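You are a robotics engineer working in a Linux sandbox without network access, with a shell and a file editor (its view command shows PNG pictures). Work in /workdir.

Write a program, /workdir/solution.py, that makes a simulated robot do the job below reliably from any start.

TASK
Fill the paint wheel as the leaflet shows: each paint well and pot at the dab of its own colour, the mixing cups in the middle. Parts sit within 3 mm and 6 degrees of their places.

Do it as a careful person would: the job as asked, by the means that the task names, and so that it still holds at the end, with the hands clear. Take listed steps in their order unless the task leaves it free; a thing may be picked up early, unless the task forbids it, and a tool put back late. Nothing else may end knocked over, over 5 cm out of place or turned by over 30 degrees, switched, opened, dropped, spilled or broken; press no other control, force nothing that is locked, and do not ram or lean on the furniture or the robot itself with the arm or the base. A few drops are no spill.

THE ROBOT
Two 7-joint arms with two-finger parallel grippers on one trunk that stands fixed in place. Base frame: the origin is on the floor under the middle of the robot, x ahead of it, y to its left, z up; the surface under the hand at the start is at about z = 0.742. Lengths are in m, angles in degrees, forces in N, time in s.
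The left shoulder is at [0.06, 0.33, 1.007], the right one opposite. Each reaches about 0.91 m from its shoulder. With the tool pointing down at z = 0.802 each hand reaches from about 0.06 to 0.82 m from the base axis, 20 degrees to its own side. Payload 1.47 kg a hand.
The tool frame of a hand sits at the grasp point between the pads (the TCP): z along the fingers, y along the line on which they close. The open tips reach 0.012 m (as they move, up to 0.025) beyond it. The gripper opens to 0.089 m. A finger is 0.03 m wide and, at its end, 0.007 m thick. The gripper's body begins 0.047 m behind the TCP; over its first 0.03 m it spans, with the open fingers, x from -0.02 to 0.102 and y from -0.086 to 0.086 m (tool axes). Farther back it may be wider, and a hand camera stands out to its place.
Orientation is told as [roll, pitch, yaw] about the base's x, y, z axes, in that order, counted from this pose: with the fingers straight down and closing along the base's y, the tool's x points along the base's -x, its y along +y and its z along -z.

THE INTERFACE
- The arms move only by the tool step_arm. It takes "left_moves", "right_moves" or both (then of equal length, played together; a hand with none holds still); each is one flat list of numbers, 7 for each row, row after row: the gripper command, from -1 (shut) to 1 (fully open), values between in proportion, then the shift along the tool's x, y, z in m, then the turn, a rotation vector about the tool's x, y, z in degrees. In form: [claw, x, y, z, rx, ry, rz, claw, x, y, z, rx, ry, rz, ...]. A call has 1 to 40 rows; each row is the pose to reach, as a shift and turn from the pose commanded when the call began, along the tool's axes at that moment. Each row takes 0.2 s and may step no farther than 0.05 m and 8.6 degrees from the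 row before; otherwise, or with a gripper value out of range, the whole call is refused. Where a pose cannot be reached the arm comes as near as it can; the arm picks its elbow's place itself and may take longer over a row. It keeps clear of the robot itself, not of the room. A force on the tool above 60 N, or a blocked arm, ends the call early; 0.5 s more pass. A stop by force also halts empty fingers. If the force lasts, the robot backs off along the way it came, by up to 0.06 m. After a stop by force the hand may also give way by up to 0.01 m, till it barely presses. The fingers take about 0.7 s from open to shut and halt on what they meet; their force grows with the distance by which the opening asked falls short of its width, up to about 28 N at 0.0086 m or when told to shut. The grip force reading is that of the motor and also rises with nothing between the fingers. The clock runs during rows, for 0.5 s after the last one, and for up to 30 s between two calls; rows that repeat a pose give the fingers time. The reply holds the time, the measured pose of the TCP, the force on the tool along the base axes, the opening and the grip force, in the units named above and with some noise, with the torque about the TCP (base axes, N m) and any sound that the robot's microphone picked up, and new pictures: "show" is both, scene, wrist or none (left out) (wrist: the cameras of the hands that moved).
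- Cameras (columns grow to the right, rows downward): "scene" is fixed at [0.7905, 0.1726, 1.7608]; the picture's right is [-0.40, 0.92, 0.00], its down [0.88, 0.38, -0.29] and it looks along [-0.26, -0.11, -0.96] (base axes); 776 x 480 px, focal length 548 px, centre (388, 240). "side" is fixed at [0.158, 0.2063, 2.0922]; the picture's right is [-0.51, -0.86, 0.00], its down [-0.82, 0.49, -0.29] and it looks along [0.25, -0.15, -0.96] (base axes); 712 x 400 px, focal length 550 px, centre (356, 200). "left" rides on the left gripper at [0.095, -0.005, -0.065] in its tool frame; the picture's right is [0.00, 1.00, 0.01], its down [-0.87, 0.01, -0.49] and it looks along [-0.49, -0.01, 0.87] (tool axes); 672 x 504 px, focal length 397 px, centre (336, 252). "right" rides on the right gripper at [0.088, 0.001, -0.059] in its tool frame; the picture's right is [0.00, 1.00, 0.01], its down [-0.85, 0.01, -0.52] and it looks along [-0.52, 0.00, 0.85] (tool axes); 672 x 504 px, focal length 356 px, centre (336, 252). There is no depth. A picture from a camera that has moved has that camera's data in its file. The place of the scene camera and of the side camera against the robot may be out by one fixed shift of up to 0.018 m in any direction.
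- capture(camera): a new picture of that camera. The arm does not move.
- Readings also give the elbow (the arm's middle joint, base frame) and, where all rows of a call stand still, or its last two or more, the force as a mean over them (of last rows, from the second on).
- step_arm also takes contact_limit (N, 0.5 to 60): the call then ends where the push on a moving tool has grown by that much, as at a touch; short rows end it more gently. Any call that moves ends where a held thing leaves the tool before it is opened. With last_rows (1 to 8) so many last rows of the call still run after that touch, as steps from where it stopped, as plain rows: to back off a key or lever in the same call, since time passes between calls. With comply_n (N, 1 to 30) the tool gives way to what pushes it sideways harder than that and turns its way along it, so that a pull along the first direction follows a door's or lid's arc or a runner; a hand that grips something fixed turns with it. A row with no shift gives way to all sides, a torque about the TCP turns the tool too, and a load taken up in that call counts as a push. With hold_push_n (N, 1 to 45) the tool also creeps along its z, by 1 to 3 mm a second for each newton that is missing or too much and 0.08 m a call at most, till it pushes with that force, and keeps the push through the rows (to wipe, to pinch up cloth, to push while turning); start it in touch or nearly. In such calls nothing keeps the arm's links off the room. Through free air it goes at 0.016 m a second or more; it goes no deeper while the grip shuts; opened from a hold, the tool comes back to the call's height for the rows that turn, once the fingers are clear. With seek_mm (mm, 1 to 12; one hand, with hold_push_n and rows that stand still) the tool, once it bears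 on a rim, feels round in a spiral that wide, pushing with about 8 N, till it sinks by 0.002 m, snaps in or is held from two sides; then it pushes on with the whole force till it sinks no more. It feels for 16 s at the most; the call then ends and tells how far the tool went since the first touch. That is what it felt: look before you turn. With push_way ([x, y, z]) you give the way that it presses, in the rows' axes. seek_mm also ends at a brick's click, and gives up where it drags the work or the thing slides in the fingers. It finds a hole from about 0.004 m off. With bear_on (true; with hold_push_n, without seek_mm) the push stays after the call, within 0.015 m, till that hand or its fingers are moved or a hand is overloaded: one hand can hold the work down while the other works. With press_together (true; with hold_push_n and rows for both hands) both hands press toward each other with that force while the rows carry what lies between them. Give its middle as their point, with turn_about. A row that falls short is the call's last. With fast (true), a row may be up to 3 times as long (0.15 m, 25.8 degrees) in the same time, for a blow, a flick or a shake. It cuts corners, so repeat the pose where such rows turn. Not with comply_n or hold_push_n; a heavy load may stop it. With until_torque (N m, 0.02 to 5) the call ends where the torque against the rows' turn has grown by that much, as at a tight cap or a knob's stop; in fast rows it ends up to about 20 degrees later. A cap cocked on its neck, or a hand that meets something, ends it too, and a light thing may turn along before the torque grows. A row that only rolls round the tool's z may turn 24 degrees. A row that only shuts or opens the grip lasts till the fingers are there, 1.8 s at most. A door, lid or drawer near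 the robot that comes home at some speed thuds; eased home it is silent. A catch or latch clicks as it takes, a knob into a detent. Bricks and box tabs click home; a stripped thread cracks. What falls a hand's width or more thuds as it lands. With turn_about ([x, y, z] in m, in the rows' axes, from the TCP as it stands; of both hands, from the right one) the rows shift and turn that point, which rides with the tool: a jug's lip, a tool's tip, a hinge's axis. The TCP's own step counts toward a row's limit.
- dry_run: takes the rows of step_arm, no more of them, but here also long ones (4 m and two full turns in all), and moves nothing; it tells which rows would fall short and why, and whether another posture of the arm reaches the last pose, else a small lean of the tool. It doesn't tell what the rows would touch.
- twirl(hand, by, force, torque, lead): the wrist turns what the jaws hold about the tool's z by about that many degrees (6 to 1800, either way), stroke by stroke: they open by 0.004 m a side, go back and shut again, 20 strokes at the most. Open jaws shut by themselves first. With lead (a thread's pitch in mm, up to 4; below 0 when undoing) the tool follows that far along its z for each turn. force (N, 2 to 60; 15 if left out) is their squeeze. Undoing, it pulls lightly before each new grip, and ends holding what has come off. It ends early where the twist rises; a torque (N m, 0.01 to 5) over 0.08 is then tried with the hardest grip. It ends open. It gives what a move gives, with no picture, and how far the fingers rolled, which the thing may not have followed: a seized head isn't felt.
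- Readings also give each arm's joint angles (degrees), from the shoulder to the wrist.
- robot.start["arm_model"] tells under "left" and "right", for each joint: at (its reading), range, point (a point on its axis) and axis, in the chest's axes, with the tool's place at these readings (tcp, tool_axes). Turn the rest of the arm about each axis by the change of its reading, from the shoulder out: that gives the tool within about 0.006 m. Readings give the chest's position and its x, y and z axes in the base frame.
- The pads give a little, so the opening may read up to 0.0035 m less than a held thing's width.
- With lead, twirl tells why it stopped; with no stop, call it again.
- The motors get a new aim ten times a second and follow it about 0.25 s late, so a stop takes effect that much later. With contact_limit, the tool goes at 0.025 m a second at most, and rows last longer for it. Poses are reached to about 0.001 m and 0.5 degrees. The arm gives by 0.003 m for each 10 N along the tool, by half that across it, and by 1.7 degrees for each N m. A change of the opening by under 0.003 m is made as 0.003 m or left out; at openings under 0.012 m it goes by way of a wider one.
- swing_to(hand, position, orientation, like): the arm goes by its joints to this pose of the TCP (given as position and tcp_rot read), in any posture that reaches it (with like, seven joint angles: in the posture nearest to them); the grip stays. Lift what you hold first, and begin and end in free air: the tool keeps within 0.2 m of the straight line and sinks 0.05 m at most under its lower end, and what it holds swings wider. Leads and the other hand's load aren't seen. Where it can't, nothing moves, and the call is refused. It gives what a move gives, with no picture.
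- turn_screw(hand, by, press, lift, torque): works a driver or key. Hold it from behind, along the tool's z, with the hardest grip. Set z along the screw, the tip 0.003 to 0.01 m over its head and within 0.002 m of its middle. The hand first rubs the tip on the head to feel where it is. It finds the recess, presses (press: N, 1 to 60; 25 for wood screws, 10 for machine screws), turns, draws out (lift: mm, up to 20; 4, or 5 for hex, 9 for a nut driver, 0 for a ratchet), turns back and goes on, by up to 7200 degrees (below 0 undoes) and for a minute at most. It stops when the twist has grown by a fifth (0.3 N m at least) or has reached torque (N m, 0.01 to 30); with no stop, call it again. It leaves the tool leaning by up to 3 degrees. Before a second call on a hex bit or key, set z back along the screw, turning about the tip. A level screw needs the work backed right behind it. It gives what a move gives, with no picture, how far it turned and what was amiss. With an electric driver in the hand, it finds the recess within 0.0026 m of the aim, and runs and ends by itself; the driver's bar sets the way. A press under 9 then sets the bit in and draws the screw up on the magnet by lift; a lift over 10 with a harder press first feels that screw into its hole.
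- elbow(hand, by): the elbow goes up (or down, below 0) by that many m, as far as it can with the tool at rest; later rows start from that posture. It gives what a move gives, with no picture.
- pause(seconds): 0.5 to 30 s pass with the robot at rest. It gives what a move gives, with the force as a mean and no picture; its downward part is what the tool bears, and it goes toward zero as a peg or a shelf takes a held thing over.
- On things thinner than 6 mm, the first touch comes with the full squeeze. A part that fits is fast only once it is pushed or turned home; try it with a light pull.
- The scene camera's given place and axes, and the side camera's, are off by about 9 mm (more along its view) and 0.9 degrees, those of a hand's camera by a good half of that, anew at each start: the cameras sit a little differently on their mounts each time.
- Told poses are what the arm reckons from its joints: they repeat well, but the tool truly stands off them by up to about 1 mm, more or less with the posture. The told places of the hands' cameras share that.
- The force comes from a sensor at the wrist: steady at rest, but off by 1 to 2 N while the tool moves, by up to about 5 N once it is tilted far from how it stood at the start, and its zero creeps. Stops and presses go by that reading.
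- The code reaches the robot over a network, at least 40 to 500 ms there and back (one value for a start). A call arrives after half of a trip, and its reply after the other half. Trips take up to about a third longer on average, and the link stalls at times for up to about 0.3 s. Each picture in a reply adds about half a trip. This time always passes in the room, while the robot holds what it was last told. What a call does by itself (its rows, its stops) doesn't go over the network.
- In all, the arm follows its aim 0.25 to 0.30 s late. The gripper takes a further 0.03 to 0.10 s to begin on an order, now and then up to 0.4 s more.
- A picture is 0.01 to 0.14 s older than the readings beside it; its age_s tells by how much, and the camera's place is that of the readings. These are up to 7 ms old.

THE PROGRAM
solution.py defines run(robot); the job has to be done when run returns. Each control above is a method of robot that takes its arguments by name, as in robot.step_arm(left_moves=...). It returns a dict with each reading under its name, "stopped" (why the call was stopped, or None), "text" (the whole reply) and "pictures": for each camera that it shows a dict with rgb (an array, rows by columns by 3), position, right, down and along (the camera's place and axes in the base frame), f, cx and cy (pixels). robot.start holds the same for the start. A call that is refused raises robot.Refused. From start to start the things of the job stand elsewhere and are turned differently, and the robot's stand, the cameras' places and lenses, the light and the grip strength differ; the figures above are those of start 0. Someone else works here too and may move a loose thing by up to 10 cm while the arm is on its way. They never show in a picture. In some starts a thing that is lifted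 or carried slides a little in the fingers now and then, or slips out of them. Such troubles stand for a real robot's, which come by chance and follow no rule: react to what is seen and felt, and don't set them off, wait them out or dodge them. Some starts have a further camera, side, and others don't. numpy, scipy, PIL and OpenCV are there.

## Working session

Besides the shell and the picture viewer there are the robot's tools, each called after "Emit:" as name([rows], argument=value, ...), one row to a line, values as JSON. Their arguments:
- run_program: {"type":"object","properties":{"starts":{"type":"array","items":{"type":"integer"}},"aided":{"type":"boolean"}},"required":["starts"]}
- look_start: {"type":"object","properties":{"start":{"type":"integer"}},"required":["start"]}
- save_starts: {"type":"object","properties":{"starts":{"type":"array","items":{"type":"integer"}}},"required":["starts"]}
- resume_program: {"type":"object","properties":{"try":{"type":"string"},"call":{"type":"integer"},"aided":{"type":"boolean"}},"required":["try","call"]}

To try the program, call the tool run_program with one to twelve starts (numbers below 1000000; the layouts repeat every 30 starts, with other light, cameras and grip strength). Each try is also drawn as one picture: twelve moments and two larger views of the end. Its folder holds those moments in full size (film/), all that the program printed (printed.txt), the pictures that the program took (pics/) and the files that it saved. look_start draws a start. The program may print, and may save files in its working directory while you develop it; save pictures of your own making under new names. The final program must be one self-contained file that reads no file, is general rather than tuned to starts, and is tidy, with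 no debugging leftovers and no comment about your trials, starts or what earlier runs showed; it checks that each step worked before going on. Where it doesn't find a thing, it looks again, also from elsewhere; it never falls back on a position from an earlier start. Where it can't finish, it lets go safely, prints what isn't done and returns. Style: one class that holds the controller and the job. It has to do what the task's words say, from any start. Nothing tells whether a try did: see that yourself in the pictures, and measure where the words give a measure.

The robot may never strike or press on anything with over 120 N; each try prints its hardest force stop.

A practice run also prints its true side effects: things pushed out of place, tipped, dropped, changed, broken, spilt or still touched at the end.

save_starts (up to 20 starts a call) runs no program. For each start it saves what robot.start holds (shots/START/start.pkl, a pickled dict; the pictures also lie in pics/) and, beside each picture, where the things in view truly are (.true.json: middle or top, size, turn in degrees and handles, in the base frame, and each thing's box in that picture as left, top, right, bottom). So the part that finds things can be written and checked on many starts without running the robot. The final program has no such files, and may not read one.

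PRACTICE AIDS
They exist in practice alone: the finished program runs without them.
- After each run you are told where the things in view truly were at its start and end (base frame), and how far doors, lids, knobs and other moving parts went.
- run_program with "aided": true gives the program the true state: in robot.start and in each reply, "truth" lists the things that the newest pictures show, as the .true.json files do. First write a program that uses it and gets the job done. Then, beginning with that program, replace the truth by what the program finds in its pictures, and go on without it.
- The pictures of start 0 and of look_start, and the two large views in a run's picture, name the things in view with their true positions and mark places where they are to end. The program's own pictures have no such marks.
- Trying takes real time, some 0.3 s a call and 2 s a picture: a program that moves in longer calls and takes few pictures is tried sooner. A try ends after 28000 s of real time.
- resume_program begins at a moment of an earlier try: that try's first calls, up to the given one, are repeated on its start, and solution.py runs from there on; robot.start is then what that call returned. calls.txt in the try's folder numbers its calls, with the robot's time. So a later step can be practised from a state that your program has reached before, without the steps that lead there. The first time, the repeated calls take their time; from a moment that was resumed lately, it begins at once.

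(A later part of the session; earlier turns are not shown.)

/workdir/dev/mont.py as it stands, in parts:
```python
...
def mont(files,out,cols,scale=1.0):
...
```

Emit:
run_program(starts=[2022,2023,2024,2025,2026,2027,2028,2029])

```text
start 2022: the program ran to its end; ended at 855 s after 487 calls; force stops 0; side effects: none; picture: runs/026_start2022/film.png
truly, at the start (base frame, m): paint wheel base middle [0.673, -0.082, 0.752], turned -96.0 degrees; lemon yellow paint well middle [0.704, 0.164, 0.752], turned 1.0 degrees; ochre paint well middle [0.393, -0.093, 0.752], turned 138.0 degrees; orange paint well middle [0.536, -0.288, 0.752], turned 81.0 degrees; scarlet paint well middle [0.672, -0.407, 0.752], turned -133.0 degrees; rose paint well middle [0.677, -0.293, 0.752], turned 68.0 degrees; violet paint well middle [0.865, 0.204, 0.752], turned 169.0 degrees; ultramarine paint well middle [0.61, -0.321, 0.752], turned 106.0 degrees; turquoise paint well middle [0.639, -0.46, 0.752], turned 105.0 degrees; sap green paint well middle [0.604, -0.253, 0.752], turned 87.0 degrees; umber paint well middle [0.588, 0.109, 0.752], turned -128.0 degrees; pale grey paint well middle [0.709, 0.261, 0.752], turned 126.0 degrees; lamp black paint well middle [0.456, 0.088, 0.752], turned 97.0 degrees; sky blue gouache pot middle [0.799, 0.297, 0.753], turned 20.0 degrees; mint green gouache pot middle [0.797, -0.272, 0.753], turned -122.0 degrees; crimson gouache pot middle [0.8, 0.13, 0.753], turned -96.0 degrees
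truly, at the end (base frame, m): paint wheel base middle [0.673, -0.082, 0.752], turned -96.0 degrees; lemon yellow paint well middle [0.757, -0.09, 0.763], turned -6.0 degrees; ochre paint well middle [0.741, -0.131, 0.763], turned -35.0 degrees; orange paint well middle [0.707, -0.158, 0.763], turned 114.0 degrees; scarlet paint well middle [0.665, -0.164, 0.763], turned -96.0 degrees; rose paint well middle [0.624, -0.15, 0.763], turned 54.0 degrees; violet paint well middle [0.597, -0.116, 0.763], turned -156.0 degrees; ultramarine paint well middle [0.59, -0.074, 0.763], turned 175.0 degrees; turquoise paint well middle [0.606, -0.033, 0.763], turned 145.0 degrees; sap green paint well middle [0.639, -0.006, 0.763], turned 115.0 degrees; umber paint well middle [0.682, 0.002, 0.763], turned -96.0 degrees; pale grey paint well middle [0.722, -0.014, 0.763], turned 55.0 degrees; lamp black paint well middle [0.75, -0.047, 0.763], turned 24.0 degrees; sky blue gouache pot middle [0.761, -0.188, 0.764], turned -82.0 degrees; mint green gouache pot middle [0.78, 0.006, 0.764], turned -127.0 degrees; crimson gouache pot middle [0.587, 0.025, 0.764], turned -131.0 degrees
The paint wheel is filled.

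start 2023: the program ran to its end; ended at 644 s after 422 calls; force stops 0; side effects: none; picture: runs/026_start2023/film.png
truly, at the start (base frame, m): paint wheel base middle [0.668, 0.111, 0.75], turned -85.0 degrees; lemon yellow paint well middle [0.592, 0.399, 0.749], turned 74.0 degrees; ochre paint well middle [0.531, 0.41, 0.749], turned -93.0 degrees; orange paint well middle [0.741, 0.501, 0.749], turned -51.0 degrees; scarlet paint well middle [0.647, 0.313, 0.749], turned -38.0 degrees; rose paint well middle [0.43, -0.114, 0.749], turned 107.0 degrees; violet paint well middle [0.736, -0.086, 0.749], turned 139.0 degrees; ultramarine paint well middle [0.649, -0.158, 0.749], turned 0.0 degrees; turquoise paint well middle [0.587, -0.158, 0.749], turned 49.0 degrees; sap green paint well middle [0.669, 0.397, 0.749], turned -102.0 degrees; umber paint well middle [0.428, 0.441, 0.749], turned 8.0 degrees; pale grey paint well middle [0.795, -0.21, 0.749], turned 7.0 degrees; lamp black paint well middle [0.64, -0.102, 0.749], turned 85.0 degrees; sky blue gouache pot middle [0.443, 0.133, 0.751], turned 72.0 degrees; mint green gouache pot middle [0.721, 0.38, 0.751], turned -158.0 degrees; crimson gouache pot middle [0.376, -0.214, 0.751], turned 127.0 degrees
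truly, at the end (base frame, m): paint wheel base middle [0.668, 0.111, 0.75], turned -85.0 degrees; lemon yellow paint well middle [0.764, 0.119, 0.762], turned 5.0 degrees; ochre paint well middle [0.754, 0.07, 0.762], turned 155.0 degrees; orange paint well middle [0.723, 0.031, 0.762], turned -55.0 degrees; scarlet paint well middle [0.677, 0.015, 0.762], turned -85.0 degrees; rose paint well middle [0.627, 0.024, 0.762], turned 65.0 degrees; violet paint well middle [0.589, 0.056, 0.762], turned -145.0 degrees; ultramarine paint well middle [0.572, 0.102, 0.762], turned 5.0 degrees; turquoise paint well middle [0.581, 0.152, 0.762], turned 155.0 degrees; sap green paint well middle [0.612, 0.189, 0.762], turned -55.0 degrees; umber paint well middle [0.659, 0.206, 0.762], turned -85.0 degrees; pale grey paint well middle [0.708, 0.197, 0.762], turned 65.0 degrees; lamp black paint well middle [0.746, 0.166, 0.762], turned 35.0 degrees; sky blue gouache pot middle [0.789, 0.009, 0.764], turned 3.0 degrees; mint green gouache pot middle [0.769, 0.232, 0.764], turned 177.0 degrees; crimson gouache pot middle [0.547, 0.212, 0.764], turned 43.0 degrees
The paint wheel is filled.

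start 2024: the program ran to its end; ended at 705 s after 439 calls; force stops 0; side effects: none; picture: runs/026_start2024/film.png
truly, at the start (base frame, m): paint wheel base middle [0.629, 0.073, 0.759], turned -88.0 degrees; lemon yellow paint well middle [0.583, 0.257, 0.759], turned 80.0 degrees; ochre paint well middle [0.524, 0.364, 0.759], turned 99.0 degrees; orange paint well middle [0.59, 0.33, 0.759], turned -66.0 degrees; scarlet paint well middle [0.723, 0.389, 0.759], turned -108.0 degrees; rose paint well middle [0.542, 0.433, 0.759], turned -7.0 degrees; violet paint well middle [0.764, 0.331, 0.759], turned 66.0 degrees; ultramarine paint well middle [0.663, 0.275, 0.759], turned -43.0 degrees; turquoise paint well middle [0.807, -0.326, 0.759], turned 78.0 degrees; sap green paint well middle [0.54, -0.18, 0.759], turned 117.0 degrees; umber paint well middle [0.61, -0.117, 0.759], turned -70.0 degrees; pale grey paint well middle [0.588, -0.279, 0.759], turned -137.0 degrees; lamp black paint well middle [0.471, -0.174, 0.759], turned 104.0 degrees; sky blue gouache pot middle [0.413, 0.313, 0.76], turned 155.0 degrees; mint green gouache pot middle [0.361, 0.2, 0.76], turned 141.0 degrees; crimson gouache pot middle [0.685, -0.165, 0.76], turned 142.0 degrees
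truly, at the end (base frame, m): paint wheel base middle [0.629, 0.073, 0.759], turned -88.0 degrees; lemon yellow paint well middle [0.723, 0.077, 0.771], turned 2.0 degrees; ochre paint well middle [0.712, 0.029, 0.771], turned 152.0 degrees; orange paint well middle [0.679, -0.007, 0.771], turned -58.0 degrees; scarlet paint well middle [0.633, -0.021, 0.771], turned -87.0 degrees; rose paint well middle [0.585, -0.01, 0.771], turned -118.0 degrees; violet paint well middle [0.549, 0.023, 0.771], turned 32.0 degrees; ultramarine paint well middle [0.535, 0.069, 0.771], turned -178.0 degrees; turquoise paint well middle [0.545, 0.116, 0.771], turned 152.0 degrees; sap green paint well middle [0.578, 0.152, 0.771], turned 122.0 degrees; umber paint well middle [0.624, 0.166, 0.771], turned -88.0 degrees; pale grey paint well middle [0.672, 0.156, 0.771], turned -118.0 degrees; lamp black paint well middle [0.708, 0.123, 0.771], turned -148.0 degrees; sky blue gouache pot middle [0.743, -0.033, 0.773], turned -173.0 degrees; mint green gouache pot middle [0.734, 0.187, 0.773], turned 128.0 degrees; crimson gouache pot middle [0.515, 0.178, 0.773], turned -156.0 degrees
The paint wheel is filled.

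start 2025: the program ran to its end; ended at 605 s after 396 calls; force stops 0; side effects: none; picture: runs/026_start2025/film.png
truly, at the start (base frame, m): paint wheel base middle [0.691, -0.008, 0.741], turned -75.0 degrees; lemon yellow paint well middle [0.76, -0.27, 0.741], turned 51.0 degrees; ochre paint well middle [0.858, -0.272, 0.741], turned 154.0 degrees; orange paint well middle [0.482, 0.25, 0.741], turned -8.0 degrees; scarlet paint well middle [0.512, -0.198, 0.741], turned 102.0 degrees; rose paint well middle [0.714, -0.388, 0.741], turned 113.0 degrees; violet paint well middle [0.482, 0.141, 0.741], turned -158.0 degrees; ultramarine paint well middle [0.618, -0.231, 0.741], turned -74.0 degrees; turquoise paint well middle [0.742, 0.327, 0.741], turned 65.0 degrees; sap green paint well middle [0.693, -0.286, 0.741], turned -9.0 degrees; umber paint well middle [0.633, 0.31, 0.741], turned 150.0 degrees; pale grey paint well middle [0.554, 0.326, 0.741], turned 59.0 degrees; lamp black paint well middle [0.639, 0.177, 0.741], turned 117.0 degrees; sky blue gouache pot middle [0.697, -0.203, 0.742], turned 8.0 degrees; mint green gouache pot middle [0.601, 0.228, 0.742], turned 5.0 degrees; crimson gouache pot middle [0.528, -0.332, 0.742], turned -160.0 degrees
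truly, at the end (base frame, m): paint wheel base middle [0.691, -0.008, 0.741], turned -75.0 degrees; lemon yellow paint well middle [0.784, 0.017, 0.753], turned 15.0 degrees; ochre paint well middle [0.784, -0.032, 0.753], turned 166.0 degrees; orange paint well middle [0.759, -0.076, 0.753], turned -45.0 degrees; scarlet paint well middle [0.716, -0.1, 0.753], turned 105.0 degrees; rose paint well middle [0.666, -0.101, 0.753], turned 75.0 degrees; violet paint well middle [0.624, -0.076, 0.753], turned -135.0 degrees; ultramarine paint well middle [0.599, -0.033, 0.753], turned 15.0 degrees; turquoise paint well middle [0.599, 0.016, 0.753], turned -15.0 degrees; sap green paint well middle [0.623, 0.059, 0.753], turned -45.0 degrees; umber paint well middle [0.666, 0.084, 0.753], turned -75.0 degrees; pale grey paint well middle [0.715, 0.084, 0.753], turned 75.0 degrees; lamp black paint well middle [0.758, 0.059, 0.753], turned 45.0 degrees; sky blue gouache pot middle [0.828, -0.087, 0.755], turned 53.0 degrees; mint green gouache pot middle [0.77, 0.129, 0.755], turned -39.0 degrees; crimson gouache pot middle [0.554, 0.071, 0.755], turned -115.0 degrees
The paint wheel is filled.

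start 2026: the program ran to its end; ended at 892 s after 578 calls; force stops 0; side effects: none; picture: runs/026_start2026/film.png
truly, at the start (base frame, m): paint wheel base middle [0.701, -0.107, 0.754], turned -93.0 degrees; lemon yellow paint well middle [0.769, -0.397, 0.754], turned -84.0 degrees; ochre paint well middle [0.658, -0.304, 0.754], turned -77.0 degrees; orange paint well middle [0.596, -0.382, 0.754], turned 82.0 degrees; scarlet paint well middle [0.675, 0.112, 0.754], turned 75.0 degrees; rose paint well middle [0.714, -0.432, 0.754], turned 114.0 degrees; violet paint well middle [0.623, 0.176, 0.754], turned -50.0 degrees; ultramarine paint well middle [0.542, -0.292, 0.754], turned -63.0 degrees; turquoise paint well middle [0.43, -0.269, 0.754], turned -110.0 degrees; sap green paint well middle [0.546, -0.463, 0.754], turned 36.0 degrees; umber paint well middle [0.821, 0.098, 0.754], turned -69.0 degrees; pale grey paint well middle [0.713, -0.337, 0.754], turned 86.0 degrees; lamp black paint well middle [0.749, 0.242, 0.754], turned -13.0 degrees; sky blue gouache pot middle [0.424, -0.338, 0.755], turned 76.0 degrees; mint green gouache pot middle [0.752, 0.083, 0.755], turned 39.0 degrees; crimson gouache pot middle [0.584, 0.107, 0.755], turned 72.0 degrees
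truly, at the end (base frame, m): paint wheel base middle [0.701, -0.107, 0.754], turned -93.0 degrees; lemon yellow paint well middle [0.795, -0.111, 0.767], turned -3.0 degrees; ochre paint well middle [0.781, -0.158, 0.767], turned -33.0 degrees; orange paint well middle [0.744, -0.191, 0.767], turned 117.0 degrees; scarlet paint well middle [0.696, -0.202, 0.767], turned 87.0 degrees; rose paint well middle [0.65, -0.186, 0.767], turned 57.0 degrees; violet paint well middle [0.617, -0.15, 0.767], turned -153.0 degrees; ultramarine paint well middle [0.606, -0.101, 0.767], turned -3.0 degrees; turquoise paint well middle [0.621, -0.055, 0.767], turned -33.0 degrees; sap green paint well middle [0.658, -0.021, 0.767], turned -63.0 degrees; umber paint well middle [0.706, -0.012, 0.767], turned -93.0 degrees; pale grey paint well middle [0.753, -0.027, 0.767], turned 57.0 degrees; lamp black paint well middle [0.786, -0.064, 0.767], turned -153.0 degrees; sky blue gouache pot middle [0.806, -0.224, 0.768], turned 43.0 degrees; mint green gouache pot middle [0.818, -0.001, 0.768], turned -9.0 degrees; crimson gouache pot middle [0.596, 0.01, 0.768], turned 56.0 degrees
The paint wheel is filled.

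start 2027: the program ran to its end; ended at 661 s after 438 calls; force stops 0; side effects: none; picture: runs/026_start2027/film.png
truly, at the start (base frame, m): paint wheel base middle [0.679, -0.132, 0.75], turned -102.0 degrees; lemon yellow paint well middle [0.741, 0.093, 0.749], turned 109.0 degrees; ochre paint well middle [0.844, 0.05, 0.749], turned 134.0 degrees; orange paint well middle [0.679, 0.074, 0.749], turned -105.0 degrees; scarlet paint well middle [0.513, 0.217, 0.749], turned 24.0 degrees; rose paint well middle [0.669, -0.332, 0.749], turned -137.0 degrees; violet paint well middle [0.746, -0.374, 0.749], turned -88.0 degrees; ultramarine paint well middle [0.491, -0.024, 0.749], turned -7.0 degrees; turquoise paint well middle [0.721, 0.188, 0.749], turned 70.0 degrees; sap green paint well middle [0.436, -0.498, 0.749], turned 93.0 degrees; umber paint well middle [0.442, -0.198, 0.749], turned -73.0 degrees; pale grey paint well middle [0.812, -0.473, 0.749], turned -26.0 degrees; lamp black paint well middle [0.835, -0.392, 0.749], turned 100.0 degrees; sky blue gouache pot middle [0.9, 0.217, 0.751], turned -118.0 degrees; mint green gouache pot middle [0.577, -0.293, 0.751], turned -6.0 degrees; crimson gouache pot middle [0.635, 0.144, 0.751], turned 125.0 degrees
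truly, at the end (base frame, m): paint wheel base middle [0.679, -0.132, 0.75], turned -102.0 degrees; lemon yellow paint well middle [0.771, -0.151, 0.762], turned 168.0 degrees; ochre paint well middle [0.75, -0.194, 0.762], turned 139.0 degrees; orange paint well middle [0.709, -0.222, 0.762], turned -72.0 degrees; scarlet paint well middle [0.66, -0.225, 0.762], turned -101.0 degrees; rose paint well middle [0.617, -0.203, 0.762], turned -132.0 degrees; violet paint well middle [0.589, -0.161, 0.762], turned -162.0 degrees; ultramarine paint well middle [0.587, -0.113, 0.762], turned -12.0 degrees; turquoise paint well middle [0.609, -0.069, 0.762], turned -41.0 degrees; sap green paint well middle [0.649, -0.042, 0.762], turned 109.0 degrees; umber paint well middle [0.699, -0.039, 0.762], turned -102.0 degrees; pale grey paint well middle [0.742, -0.061, 0.762], turned 48.0 degrees; lamp black paint well middle [0.769, -0.102, 0.762], turned 18.0 degrees; sky blue gouache pot middle [0.766, -0.262, 0.763], turned 143.0 degrees; mint green gouache pot middle [0.809, -0.046, 0.763], turned 59.0 degrees; crimson gouache pot middle [0.594, -0.002, 0.763], turned 113.0 degrees
The paint wheel is filled.

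start 2028: the program ran to its end; ended at 636 s after 405 calls; force stops 0; side effects: none; picture: runs/026_start2028/film.png
truly, at the start (base frame, m): paint wheel base middle [0.668, -0.058, 0.754], turned -93.0 degrees; lemon yellow paint well middle [0.799, -0.342, 0.754], turned -105.0 degrees; ochre paint well middle [0.411, -0.252, 0.754], turned 86.0 degrees; orange paint well middle [0.43, -0.171, 0.754], turned 66.0 degrees; scarlet paint well middle [0.445, -0.487, 0.754], turned -165.0 degrees; rose paint well middle [0.758, 0.284, 0.754], turned 48.0 degrees; violet paint well middle [0.658, 0.178, 0.754], turned -102.0 degrees; ultramarine paint well middle [0.393, 0.237, 0.754], turned 98.0 degrees; turquoise paint well middle [0.432, -0.357, 0.754], turned -34.0 degrees; sap green paint well middle [0.654, -0.345, 0.754], turned -80.0 degrees; umber paint well middle [0.756, 0.191, 0.754], turned 27.0 degrees; pale grey paint well middle [0.748, 0.115, 0.754], turned 110.0 degrees; lamp black paint well middle [0.632, -0.232, 0.754], turned 64.0 degrees; sky blue gouache pot middle [0.671, 0.227, 0.755], turned -91.0 degrees; mint green gouache pot middle [0.698, -0.317, 0.755], turned -132.0 degrees; crimson gouache pot middle [0.67, -0.263, 0.755], turned 144.0 degrees
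truly, at the end (base frame, m): paint wheel base middle [0.668, -0.058, 0.754], turned -93.0 degrees; lemon yellow paint well middle [0.753, -0.062, 0.765], turned -2.0 degrees; ochre paint well middle [0.74, -0.103, 0.765], turned -33.0 degrees; orange paint well middle [0.707, -0.133, 0.765], turned 117.0 degrees; scarlet paint well middle [0.664, -0.142, 0.765], turned -93.0 degrees; rose paint well middle [0.622, -0.129, 0.765], turned 57.0 degrees; violet paint well middle [0.593, -0.096, 0.765], turned -153.0 degrees; ultramarine paint well middle [0.583, -0.053, 0.765], turned -3.0 degrees; turquoise paint well middle [0.597, -0.012, 0.765], turned -33.0 degrees; sap green paint well middle [0.629, 0.018, 0.765], turned -63.0 degrees; umber paint well middle [0.673, 0.027, 0.765], turned -93.0 degrees; pale grey paint well middle [0.715, 0.014, 0.765], turned 57.0 degrees; lamp black paint well middle [0.743, -0.019, 0.765], turned -153.0 degrees; sky blue gouache pot middle [0.762, -0.162, 0.766], turned -139.0 degrees; mint green gouache pot middle [0.772, 0.037, 0.766], turned -150.0 degrees; crimson gouache pot middle [0.574, 0.047, 0.766], turned -174.0 degrees
The paint wheel is filled.

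start 2029: the program ran to its end; ended at 777 s after 411 calls; force stops 0; side effects: none; picture: runs/026_start2029/film.png
truly, at the start (base frame, m): paint wheel base middle [0.653, 0.149, 0.748], turned -82.0 degrees; lemon yellow paint well middle [0.73, -0.191, 0.747], turned 112.0 degrees; ochre paint well middle [0.634, -0.139, 0.747], turned 133.0 degrees; orange paint well middle [0.599, -0.269, 0.747], turned 55.0 degrees; scarlet paint well middle [0.883, -0.134, 0.747], turned 157.0 degrees; rose paint well middle [0.382, -0.067, 0.747], turned -63.0 degrees; violet paint well middle [0.665, -0.067, 0.747], turned 150.0 degrees; ultramarine paint well middle [0.383, 0.079, 0.747], turned 87.0 degrees; turquoise paint well middle [0.505, 0.345, 0.747], turned 20.0 degrees; sap green paint well middle [0.598, 0.332, 0.747], turned -65.0 degrees; umber paint well middle [0.6, 0.42, 0.747], turned -74.0 degrees; pale grey paint well middle [0.555, 0.495, 0.747], turned -90.0 degrees; lamp black paint well middle [0.43, 0.272, 0.747], turned -1.0 degrees; sky blue gouache pot middle [0.738, 0.418, 0.749], turned 64.0 degrees; mint green gouache pot middle [0.728, 0.353, 0.749], turned -100.0 degrees; crimson gouache pot middle [0.832, -0.065, 0.749], turned -84.0 degrees
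truly, at the end (base frame, m): paint wheel base middle [0.653, 0.149, 0.748], turned -82.0 degrees; lemon yellow paint well middle [0.743, 0.161, 0.759], turned 8.0 degrees; ochre paint well middle [0.737, 0.115, 0.759], turned 158.0 degrees; orange paint well middle [0.709, 0.077, 0.759], turned 128.0 degrees; scarlet paint well middle [0.666, 0.059, 0.759], turned -82.0 degrees; rose paint well middle [0.618, 0.064, 0.759], turned -112.0 degrees; violet paint well middle [0.582, 0.093, 0.759], turned -143.0 degrees; ultramarine paint well middle [0.563, 0.136, 0.759], turned 8.0 degrees; turquoise paint well middle [0.569, 0.182, 0.759], turned -22.0 degrees; sap green paint well middle [0.597, 0.22, 0.759], turned -52.0 degrees; umber paint well middle [0.64, 0.238, 0.759], turned -82.0 degrees; pale grey paint well middle [0.686, 0.233, 0.759], turned -112.0 degrees; lamp black paint well middle [0.724, 0.205, 0.759], turned 38.0 degrees; sky blue gouache pot middle [0.773, 0.058, 0.761], turned 12.0 degrees; mint green gouache pot middle [0.743, 0.268, 0.761], turned -92.0 degrees; crimson gouache pot middle [0.534, 0.238, 0.761], turned -16.0 degrees
The paint wheel is filled.
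```

```bash
cd /workdir && wc -l solution.py && cat src/*.py | diff - solution.py && echo same && ls runs | tail -12 && ls runs/026_start2026 && ls runs/026_start2026/pics | tail -5 && cat runs/026_start2026/printed.txt
```

```text
1666 solution.py
same
024_start20
025_start20
025_start25
025_start7
026_start2022
026_start2023
026_start2024
026_start2025
026_start2026
026_start2027
026_start2028
026_start2029
calls.txt
film
film.png
pics
printed.txt
solution.py
621_right.png
626_right.json
626_right.png
629_right.json
629_right.png
The paint wheel is filled.
```

Emit:
run_program(starts=[2030,2031,2032,2033,2042,2048])

```text
start 2030: the program ran to its end; ended at 675 s after 402 calls; force stops 0; side effects: none; picture: runs/027_start2030/film.png
truly, at the start (base frame, m): paint wheel base middle [0.687, 0.104, 0.74], turned -89.0 degrees; lemon yellow paint well middle [0.513, -0.059, 0.74], turned -43.0 degrees; ochre paint well middle [0.823, -0.141, 0.74], turned 101.0 degrees; orange paint well middle [0.744, -0.107, 0.74], turned -6.0 degrees; scarlet paint well middle [0.883, -0.134, 0.74], turned 136.0 degrees; rose paint well middle [0.674, -0.146, 0.74], turned -27.0 degrees; violet paint well middle [0.571, 0.336, 0.74], turned -11.0 degrees; ultramarine paint well middle [0.8, 0.284, 0.74], turned -98.0 degrees; turquoise paint well middle [0.433, 0.353, 0.74], turned -86.0 degrees; sap green paint well middle [0.698, 0.365, 0.74], turned -10.0 degrees; umber paint well middle [0.536, -0.149, 0.74], turned 135.0 degrees; pale grey paint well middle [0.763, 0.423, 0.74], turned -70.0 degrees; lamp black paint well middle [0.593, -0.12, 0.74], turned -142.0 degrees; sky blue gouache pot middle [0.485, 0.421, 0.741], turned 123.0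 degrees; mint green gouache pot middle [0.45, -0.013, 0.741], turned 77.0 degrees; crimson gouache pot middle [0.618, -0.265, 0.741], turned -176.0 degrees
truly, at the end (base frame, m): paint wheel base middle [0.687, 0.104, 0.74], turned -89.0 degrees; lemon yellow paint well middle [0.776, 0.106, 0.752], turned 1.0 degrees; ochre paint well middle [0.766, 0.061, 0.752], turned 151.0 degrees; orange paint well middle [0.733, 0.027, 0.752], turned -59.0 degrees; scarlet paint well middle [0.689, 0.014, 0.752], turned 91.0 degrees; rose paint well middle [0.643, 0.025, 0.752], turned -119.0 degrees; violet paint well middle [0.61, 0.058, 0.752], turned -149.0 degrees; ultramarine paint well middle [0.597, 0.103, 0.752], turned -179.0 degrees; turquoise paint well middle [0.609, 0.147, 0.752], turned -29.0 degrees; sap green paint well middle [0.641, 0.181, 0.752], turned -59.0 degrees; umber paint well middle [0.685, 0.194, 0.752], turned 91.0 degrees; pale grey paint well middle [0.73, 0.183, 0.752], turned -119.0 degrees; lamp black paint well middle [0.763, 0.151, 0.752], turned -149.0 degrees; sky blue gouache pot middle [0.794, 0.001, 0.753], turned 139.0 degrees; mint green gouache pot middle [0.79, 0.211, 0.753], turned 153.0 degrees; crimson gouache pot middle [0.58, 0.207, 0.753], turned -70.0 degrees
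The paint wheel is filled.

start 2031: the program ran to its end; ended at 698 s after 434 calls; force stops 0; side effects: none; picture: runs/027_start2031/film.png
truly, at the start (base frame, m): paint wheel base middle [0.675, -0.089, 0.751], turned -76.0 degrees; lemon yellow paint well middle [0.912, -0.426, 0.75], turned 74.0 degrees; ochre paint well middle [0.817, -0.304, 0.75], turned -175.0 degrees; orange paint well middle [0.554, 0.289, 0.75], turned 94.0 degrees; scarlet paint well middle [0.488, -0.273, 0.75], turned -75.0 degrees; rose paint well middle [0.644, -0.346, 0.75], turned 73.0 degrees; violet paint well middle [0.522, 0.169, 0.75], turned 1.0 degrees; ultramarine paint well middle [0.696, 0.127, 0.75], turned -81.0 degrees; turquoise paint well middle [0.658, 0.192, 0.75], turned -89.0 degrees; sap green paint well middle [0.675, -0.508, 0.75], turned -157.0 degrees; umber paint well middle [0.607, 0.142, 0.75], turned 116.0 degrees; pale grey paint well middle [0.589, 0.235, 0.75], turned 98.0 degrees; lamp black paint well middle [0.641, -0.282, 0.75], turned 16.0 degrees; sky blue gouache pot middle [0.472, 0.097, 0.752], turned 169.0 degrees; mint green gouache pot middle [0.779, 0.203, 0.752], turned 80.0 degrees; crimson gouache pot middle [0.723, -0.402, 0.752], turned 105.0 degrees
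truly, at the end (base frame, m): paint wheel base middle [0.675, -0.089, 0.751], turned -76.0 degrees; lemon yellow paint well middle [0.763, -0.066, 0.762], turned -166.0 degrees; ochre paint well middle [0.763, -0.113, 0.762], turned 165.0 degrees; orange paint well middle [0.738, -0.154, 0.762], turned -46.0 degrees; scarlet paint well middle [0.697, -0.178, 0.762], turned -76.0 degrees; rose paint well middle [0.65, -0.177, 0.762], turned 74.0 degrees; violet paint well middle [0.609, -0.153, 0.762], turned -135.0 degrees; ultramarine paint well middle [0.587, -0.111, 0.762], turned -165.0 degrees; turquoise paint well middle [0.587, -0.064, 0.762], turned 165.0 degrees; sap green paint well middle [0.61, -0.024, 0.762], turned -45.0 degrees; umber paint well middle [0.652, 0.0, 0.762], turned 105.0 degrees; pale grey paint well middle [0.699, -0.001, 0.762], turned 74.0 degrees; lamp black paint well middle [0.74, -0.025, 0.762], turned 44.0 degrees; sky blue gouache pot middle [0.805, -0.166, 0.764], turned 153.0 degrees; mint green gouache pot middle [0.752, 0.04, 0.764], turned 79.0 degrees; crimson gouache pot middle [0.545, -0.012, 0.764], turned 134.0 degrees
The paint wheel is filled.

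start 2032: the program ran to its end; ended at 665 s after 418 calls; force stops 0; side effects: none; picture: runs/027_start2032/film.png
truly, at the start (base frame, m): paint wheel base middle [0.702, -0.152, 0.745], turned -109.0 degrees; lemon yellow paint well middle [0.761, -0.399, 0.744], turned 113.0 degrees; ochre paint well middle [0.527, -0.311, 0.744], turned 151.0 degrees; orange paint well middle [0.666, 0.104, 0.744], turned 169.0 degrees; scarlet paint well middle [0.737, 0.147, 0.744], turned -89.0 degrees; rose paint well middle [0.79, 0.091, 0.744], turned 82.0 degrees; violet paint well middle [0.592, 0.167, 0.744], turned -9.0 degrees; ultramarine paint well middle [0.7, -0.374, 0.744], turned 18.0 degrees; turquoise paint well middle [0.472, -0.224, 0.744], turned -82.0 degrees; sap green paint well middle [0.763, 0.235, 0.744], turned 53.0 degrees; umber paint well middle [0.437, -0.316, 0.744], turned 178.0 degrees; pale grey paint well middle [0.74, 0.077, 0.744], turned 79.0 degrees; lamp black paint well middle [0.661, 0.209, 0.744], turned 38.0 degrees; sky blue gouache pot middle [0.373, -0.346, 0.746], turned -103.0 degrees; mint green gouache pot middle [0.55, 0.072, 0.746], turned -132.0 degrees; crimson gouache pot middle [0.801, -0.492, 0.746], turned 82.0 degrees
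truly, at the end (base frame, m): paint wheel base middle [0.702, -0.152, 0.745], turned -109.0 degrees; lemon yellow paint well middle [0.785, -0.18, 0.756], turned 161.0 degrees; ochre paint well middle [0.76, -0.218, 0.756], turned 131.0 degrees; orange paint well middle [0.719, -0.238, 0.756], turned 102.0 degrees; scarlet paint well middle [0.674, -0.235, 0.756], turned -109.0 degrees; rose paint well middle [0.635, -0.21, 0.756], turned 41.0 degrees; violet paint well middle [0.615, -0.169, 0.756], turned -169.0 degrees; ultramarine paint well middle [0.618, -0.124, 0.756], turned 161.0 degrees; turquoise paint well middle [0.644, -0.086, 0.756], turned -49.0 degrees; sap green paint well middle [0.685, -0.065, 0.756], turned 101.0 degrees; umber paint well middle [0.73, -0.068, 0.756], turned 71.0 degrees; pale grey paint well middle [0.767, -0.094, 0.756], turned 41.0 degrees; lamp black paint well middle [0.789, -0.135, 0.756], turned 11.0 degrees; sky blue gouache pot middle [0.766, -0.283, 0.758], turned 151.0 degrees; mint green gouache pot middle [0.832, -0.088, 0.758], turned -122.0 degrees; crimson gouache pot middle [0.638, -0.022, 0.758], turned 125.0 degrees
The paint wheel is filled.

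start 2033: the program ran to its end; ended at 751 s after 439 calls; force stops 0; side effects: none; picture: runs/027_start2033/film.png
truly, at the start (base frame, m): paint wheel base middle [0.697, 0.043, 0.759], turned -98.0 degrees; lemon yellow paint well middle [0.877, 0.251, 0.759], turned -84.0 degrees; ochre paint well middle [0.74, 0.224, 0.759], turned 73.0 degrees; orange paint well middle [0.791, 0.386, 0.759], turned -37.0 degrees; scarlet paint well middle [0.576, -0.136, 0.759], turned -57.0 degrees; rose paint well middle [0.742, -0.166, 0.759], turned -81.0 degrees; violet paint well middle [0.701, -0.416, 0.759], turned 138.0 degrees; ultramarine paint well middle [0.646, -0.218, 0.759], turned 74.0 degrees; turquoise paint well middle [0.631, 0.271, 0.759], turned -50.0 degrees; sap green paint well middle [0.4, 0.016, 0.759], turned -12.0 degrees; umber paint well middle [0.553, 0.237, 0.759], turned -122.0 degrees; pale grey paint well middle [0.598, -0.296, 0.759], turned -160.0 degrees; lamp black paint well middle [0.756, 0.295, 0.759], turned 49.0 degrees; sky blue gouache pot middle [0.464, -0.278, 0.761], turned 115.0 degrees; mint green gouache pot middle [0.728, -0.225, 0.761], turned 70.0 degrees; crimson gouache pot middle [0.531, -0.219, 0.761], turned -14.0 degrees
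truly, at the end (base frame, m): paint wheel base middle [0.697, 0.043, 0.759], turned -98.0 degrees; lemon yellow paint well middle [0.788, 0.03, 0.771], turned -8.0 degrees; ochre paint well middle [0.77, -0.013, 0.771], turned -38.0 degrees; orange paint well middle [0.731, -0.043, 0.771], turned -68.0 degrees; scarlet paint well middle [0.684, -0.048, 0.771], turned -98.0 degrees; rose paint well middle [0.639, -0.029, 0.771], turned -128.0 degrees; violet paint well middle [0.611, 0.008, 0.771], turned -158.0 degrees; ultramarine paint well middle [0.605, 0.056, 0.771], turned 172.0 degrees; turquoise paint well middle [0.624, 0.101, 0.771], turned -38.0 degrees; sap green paint well middle [0.662, 0.129, 0.771], turned 112.0 degrees; umber paint well middle [0.71, 0.136, 0.771], turned -98.0 degrees; pale grey paint well middle [0.753, 0.116, 0.771], turned -128.0 degrees; lamp black paint well middle [0.783, 0.078, 0.771], turned 22.0 degrees; sky blue gouache pot middle [0.789, -0.079, 0.773], turned -141.0 degrees; mint green gouache pot middle [0.819, 0.136, 0.773], turned 106.0 degrees; crimson gouache pot middle [0.605, 0.166, 0.773], turned -37.0 degrees
The paint wheel is filled.

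start 2042: the program ran to its end; ended at 1122 s after 620 calls; force stops 0; side effects: none; picture: runs/027_start2042/film.png
truly, at the start (base frame, m): paint wheel base middle [0.687, 0.067, 0.749], turned -65.0 degrees; lemon yellow paint well middle [0.885, -0.151, 0.748], turned 135.0 degrees; ochre paint well middle [0.716, -0.162, 0.748], turned -6.0 degrees; orange paint well middle [0.782, -0.108, 0.748], turned 116.0 degrees; scarlet paint well middle [0.917, -0.217, 0.748], turned -35.0 degrees; rose paint well middle [0.381, 0.088, 0.748], turned -111.0 degrees; violet paint well middle [0.489, -0.118, 0.748], turned 11.0 degrees; ultramarine paint well middle [0.513, 0.18, 0.748], turned -98.0 degrees; turquoise paint well middle [0.646, -0.286, 0.748], turned 111.0 degrees; sap green paint well middle [0.529, 0.272, 0.748], turned 176.0 degrees; umber paint well middle [0.683, -0.214, 0.748], turned 65.0 degrees; pale grey paint well middle [0.416, 0.134, 0.748], turned 176.0 degrees; lamp black paint well middle [0.724, 0.286, 0.748], turned -107.0 degrees; sky blue gouache pot middle [0.607, 0.373, 0.75], turned -26.0 degrees; mint green gouache pot middle [0.654, 0.302, 0.75], turned -44.0 degrees; crimson gouache pot middle [0.783, 0.292, 0.75], turned -101.0 degrees
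truly, at the end (base frame, m): paint wheel base middle [0.688, 0.068, 0.749], turned -65.0 degrees; lemon yellow paint well middle [0.764, 0.103, 0.759], turned -155.0 degrees; ochre paint well middle [0.772, 0.061, 0.759], turned -5.0 degrees; orange paint well middle [0.757, 0.02, 0.759], turned 145.0 degrees; scarlet paint well middle [0.724, -0.008, 0.759], turned -65.0 degrees; rose paint well middle [0.681, -0.016, 0.759], turned -95.0 degrees; violet paint well middle [0.64, -0.001, 0.759], turned 56.0 degrees; ultramarine paint well middle [0.612, 0.032, 0.759], turned -155.0 degrees; turquoise paint well middle [0.604, 0.075, 0.759], turned -5.0 degrees; sap green paint well middle [0.619, 0.116, 0.759], turned -35.0 degrees; umber paint well middle [0.652, 0.144, 0.759], turned 115.0 degrees; pale grey paint well middle [0.695, 0.151, 0.759], turned -95.0 degrees; lamp black paint well middle [0.736, 0.136, 0.759], turned -125.0 degrees; sky blue gouache pot middle [0.819, 0.02, 0.761], turned -65.0 degrees; mint green gouache pot middle [0.736, 0.197, 0.761], turned -49.0 degrees; crimson gouache pot middle [0.558, 0.114, 0.761], turned -91.0 degrees
The paint wheel is filled.

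start 2048: the program ran to its end; ended at 1061 s after 519 calls; force stops 0; side effects: none; picture: runs/027_start2048/film.png
truly, at the start (base frame, m): paint wheel base middle [0.718, -0.041, 0.742], turned -100.0 degrees; lemon yellow paint well middle [0.789, -0.273, 0.742], turned -97.0 degrees; ochre paint well middle [0.923, 0.261, 0.742], turned -14.0 degrees; orange paint well middle [0.682, -0.251, 0.742], turned 45.0 degrees; scarlet paint well middle [0.52, -0.507, 0.742], turned 4.0 degrees; rose paint well middle [0.467, 0.216, 0.742], turned -139.0 degrees; violet paint well middle [0.508, -0.37, 0.742], turned -27.0 degrees; ultramarine paint well middle [0.734, -0.349, 0.742], turned 71.0 degrees; turquoise paint well middle [0.662, 0.236, 0.742], turned 126.0 degrees; sap green paint well middle [0.833, 0.136, 0.742], turned 161.0 degrees; umber paint well middle [0.555, 0.093, 0.742], turned -81.0 degrees; pale grey paint well middle [0.524, -0.211, 0.742], turned 100.0 degrees; lamp black paint well middle [0.561, 0.34, 0.742], turned -157.0 degrees; sky blue gouache pot middle [0.543, -0.262, 0.743], turned -144.0 degrees; mint green gouache pot middle [0.733, -0.218, 0.743], turned 129.0 degrees; crimson gouache pot middle [0.396, -0.184, 0.743], turned -49.0 degrees
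truly, at the end (base frame, m): paint wheel base middle [0.718, -0.041, 0.742], turned -100.0 degrees; lemon yellow paint well middle [0.803, -0.056, 0.753], turned 170.0 degrees; ochre paint well middle [0.785, -0.097, 0.753], turned -40.0 degrees; orange paint well middle [0.748, -0.123, 0.753], turned 110.0 degrees; scarlet paint well middle [0.704, -0.127, 0.753], turned -100.0 degrees; rose paint well middle [0.663, -0.108, 0.753], turned 50.0 degrees; violet paint well middle [0.638, -0.071, 0.753], turned 20.0 degrees; ultramarine paint well middle [0.633, -0.027, 0.753], turned 170.0 degrees; turquoise paint well middle [0.652, 0.014, 0.753], turned 141.0 degrees; sap green paint well middle [0.689, 0.04, 0.753], turned 109.0 degrees; umber paint well middle [0.733, 0.044, 0.753], turned -100.0 degrees; pale grey paint well middle [0.774, 0.025, 0.753], turned 50.0 degrees; lamp black paint well middle [0.8, -0.012, 0.753], turned -159.0 degrees; sky blue gouache pot middle [0.801, -0.158, 0.755], turned 176.0 degrees; mint green gouache pot middle [0.835, 0.04, 0.755], turned 180.0 degrees; crimson gouache pot middle [0.637, 0.076, 0.755], turned -44.0 degrees
The paint wheel is filled.
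```

```bash
cd /workdir && cat dev/mont.py; ls runs/027_start2030/film; ls runs/027_start2030/pics | tail -8; head -5 runs/027_start2030/calls.txt | cut -c1-300; tail -12 runs/027_start2030/calls.txt | cut -c1-200; for d in runs/026_start20* runs/027_start20*; do cmp $d/solution.py solution.py && echo "$d same $(wc -l < $d/calls.txt)"; done
```

```text
import sys,cv2,numpy as np
def mont(files,out,cols,scale=1.0):
    ims=[cv2.imread(f) if isinstance(f,str) else f for f in files]
    ims=[cv2.resize(i,None,fx=scale,fy=scale,interpolation=cv2.INTER_AREA if scale<1 else cv2.INTER_CUBIC) for i in ims]
    h=max(i.shape[0] for i in ims);w=max(i.shape[1] for i in ims)
    rows=(len(ims)+cols-1)//cols
    M=np.zeros((rows*h,cols*w,3),np.uint8)
    for k,i in enumerate(ims):
        M[k//cols*h:k//cols*h+i.shape[0],k%cols*w:k%cols*w+i.shape[1]]=i
    cv2.imwrite(out,M)
if __name__=='__main__':
    mont(sys.argv[4:],sys.argv[1],int(sys.argv[2]),float(sys.argv[3]))
00_0s.png
01_24s.png
02_49s.png
03_97s.png
04_124s.png
05_159s.png
06_201s.png
07_254s.png
08_317s.png
09_446s.png
10_550s.png
11_675s.png
433_left.json
433_left.png
438_left.json
438_left.png
443_left.json
443_left.png
447_left.json
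447_left.png
1 1.4 s swing_to
2 2.9 s swing_to
3 4.3 s swing_to
4 5.5 s step_arm
5 6.5 s step_arm
391 655.8 s step_arm
392 656.0 s capture
393 657.3 s step_arm
394 660.0 s step_arm
395 661.4 s step_arm
396 663.3 s step_arm
397 663.5 s capture
398 666.6 s step_arm
399 669.5 s step_arm
400 671.6 s swing_to
401 671.8 s capture
402 674.7 s step_arm
runs/026_start2022 same 487
runs/026_start2023 same 422
runs/026_start2024 same 439
runs/026_start2025 same 396
runs/026_start2026 same 578
runs/026_start2027 same 438
runs/026_start2028 same 405
runs/026_start2029 same 411
runs/027_start2030 same 402
runs/027_start2031 same 434
runs/027_start2032 same 418
runs/027_start2033 same 439
runs/027_start2042 same 620
runs/027_start2048 same 519
```

View /workdir/runs/026_start2026/film.png

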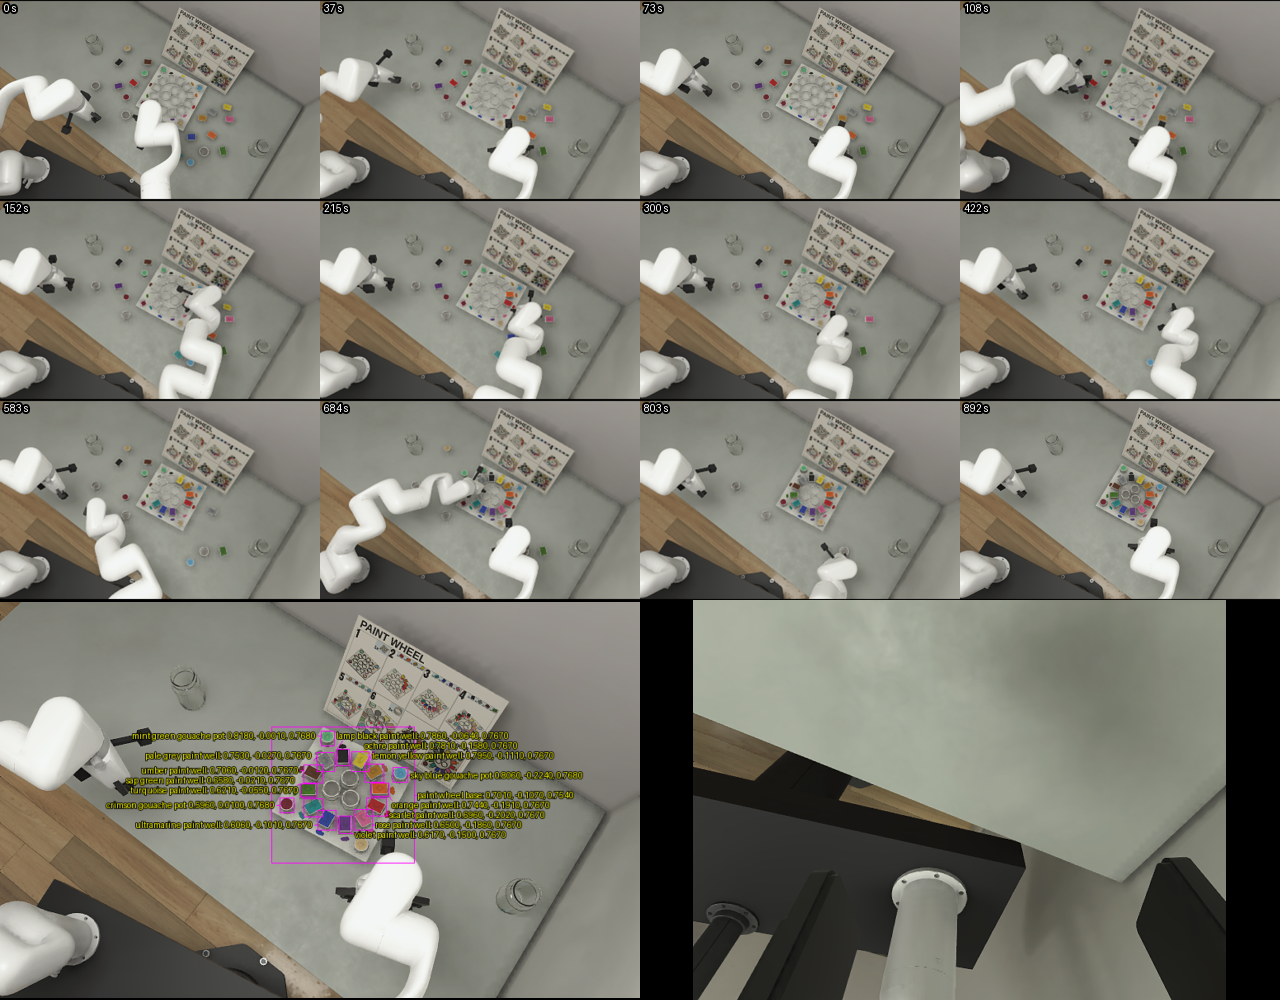

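```bash
cd /workdir && cat > /tmp/m.py <<'E'
import sys,glob,cv2
sys.path.insert(0,'dev')
from mont import mont
ds=sorted(glob.glob('runs/026_start20*'))+sorted(glob.glob('runs/027_start20*'))
ims=[]
for d in ds:
    f=sorted(glob.glob(d+'/pics/*.png'))[-1]
    im=cv2.imread(f); cv2.putText(im,d.split('start')[1]+' '+f.split('/')[-1],(5,22),0,0.7,(0,0,255),2); ims.append(im)
mont(ims[:6],'view/a.png',3)
mont(ims[6:10],'view/b.png',2)
mont(ims[10:],'view/c.png',2)
E
python3 /tmp/m.py; cat src/*.py | cmp - solution.py && echo same; cut -d' ' -f4- runs/026_start2026/calls.txt | sort | uniq -c
```

```text
same
    131 capture
    376 step_arm
     71 swing_to
```

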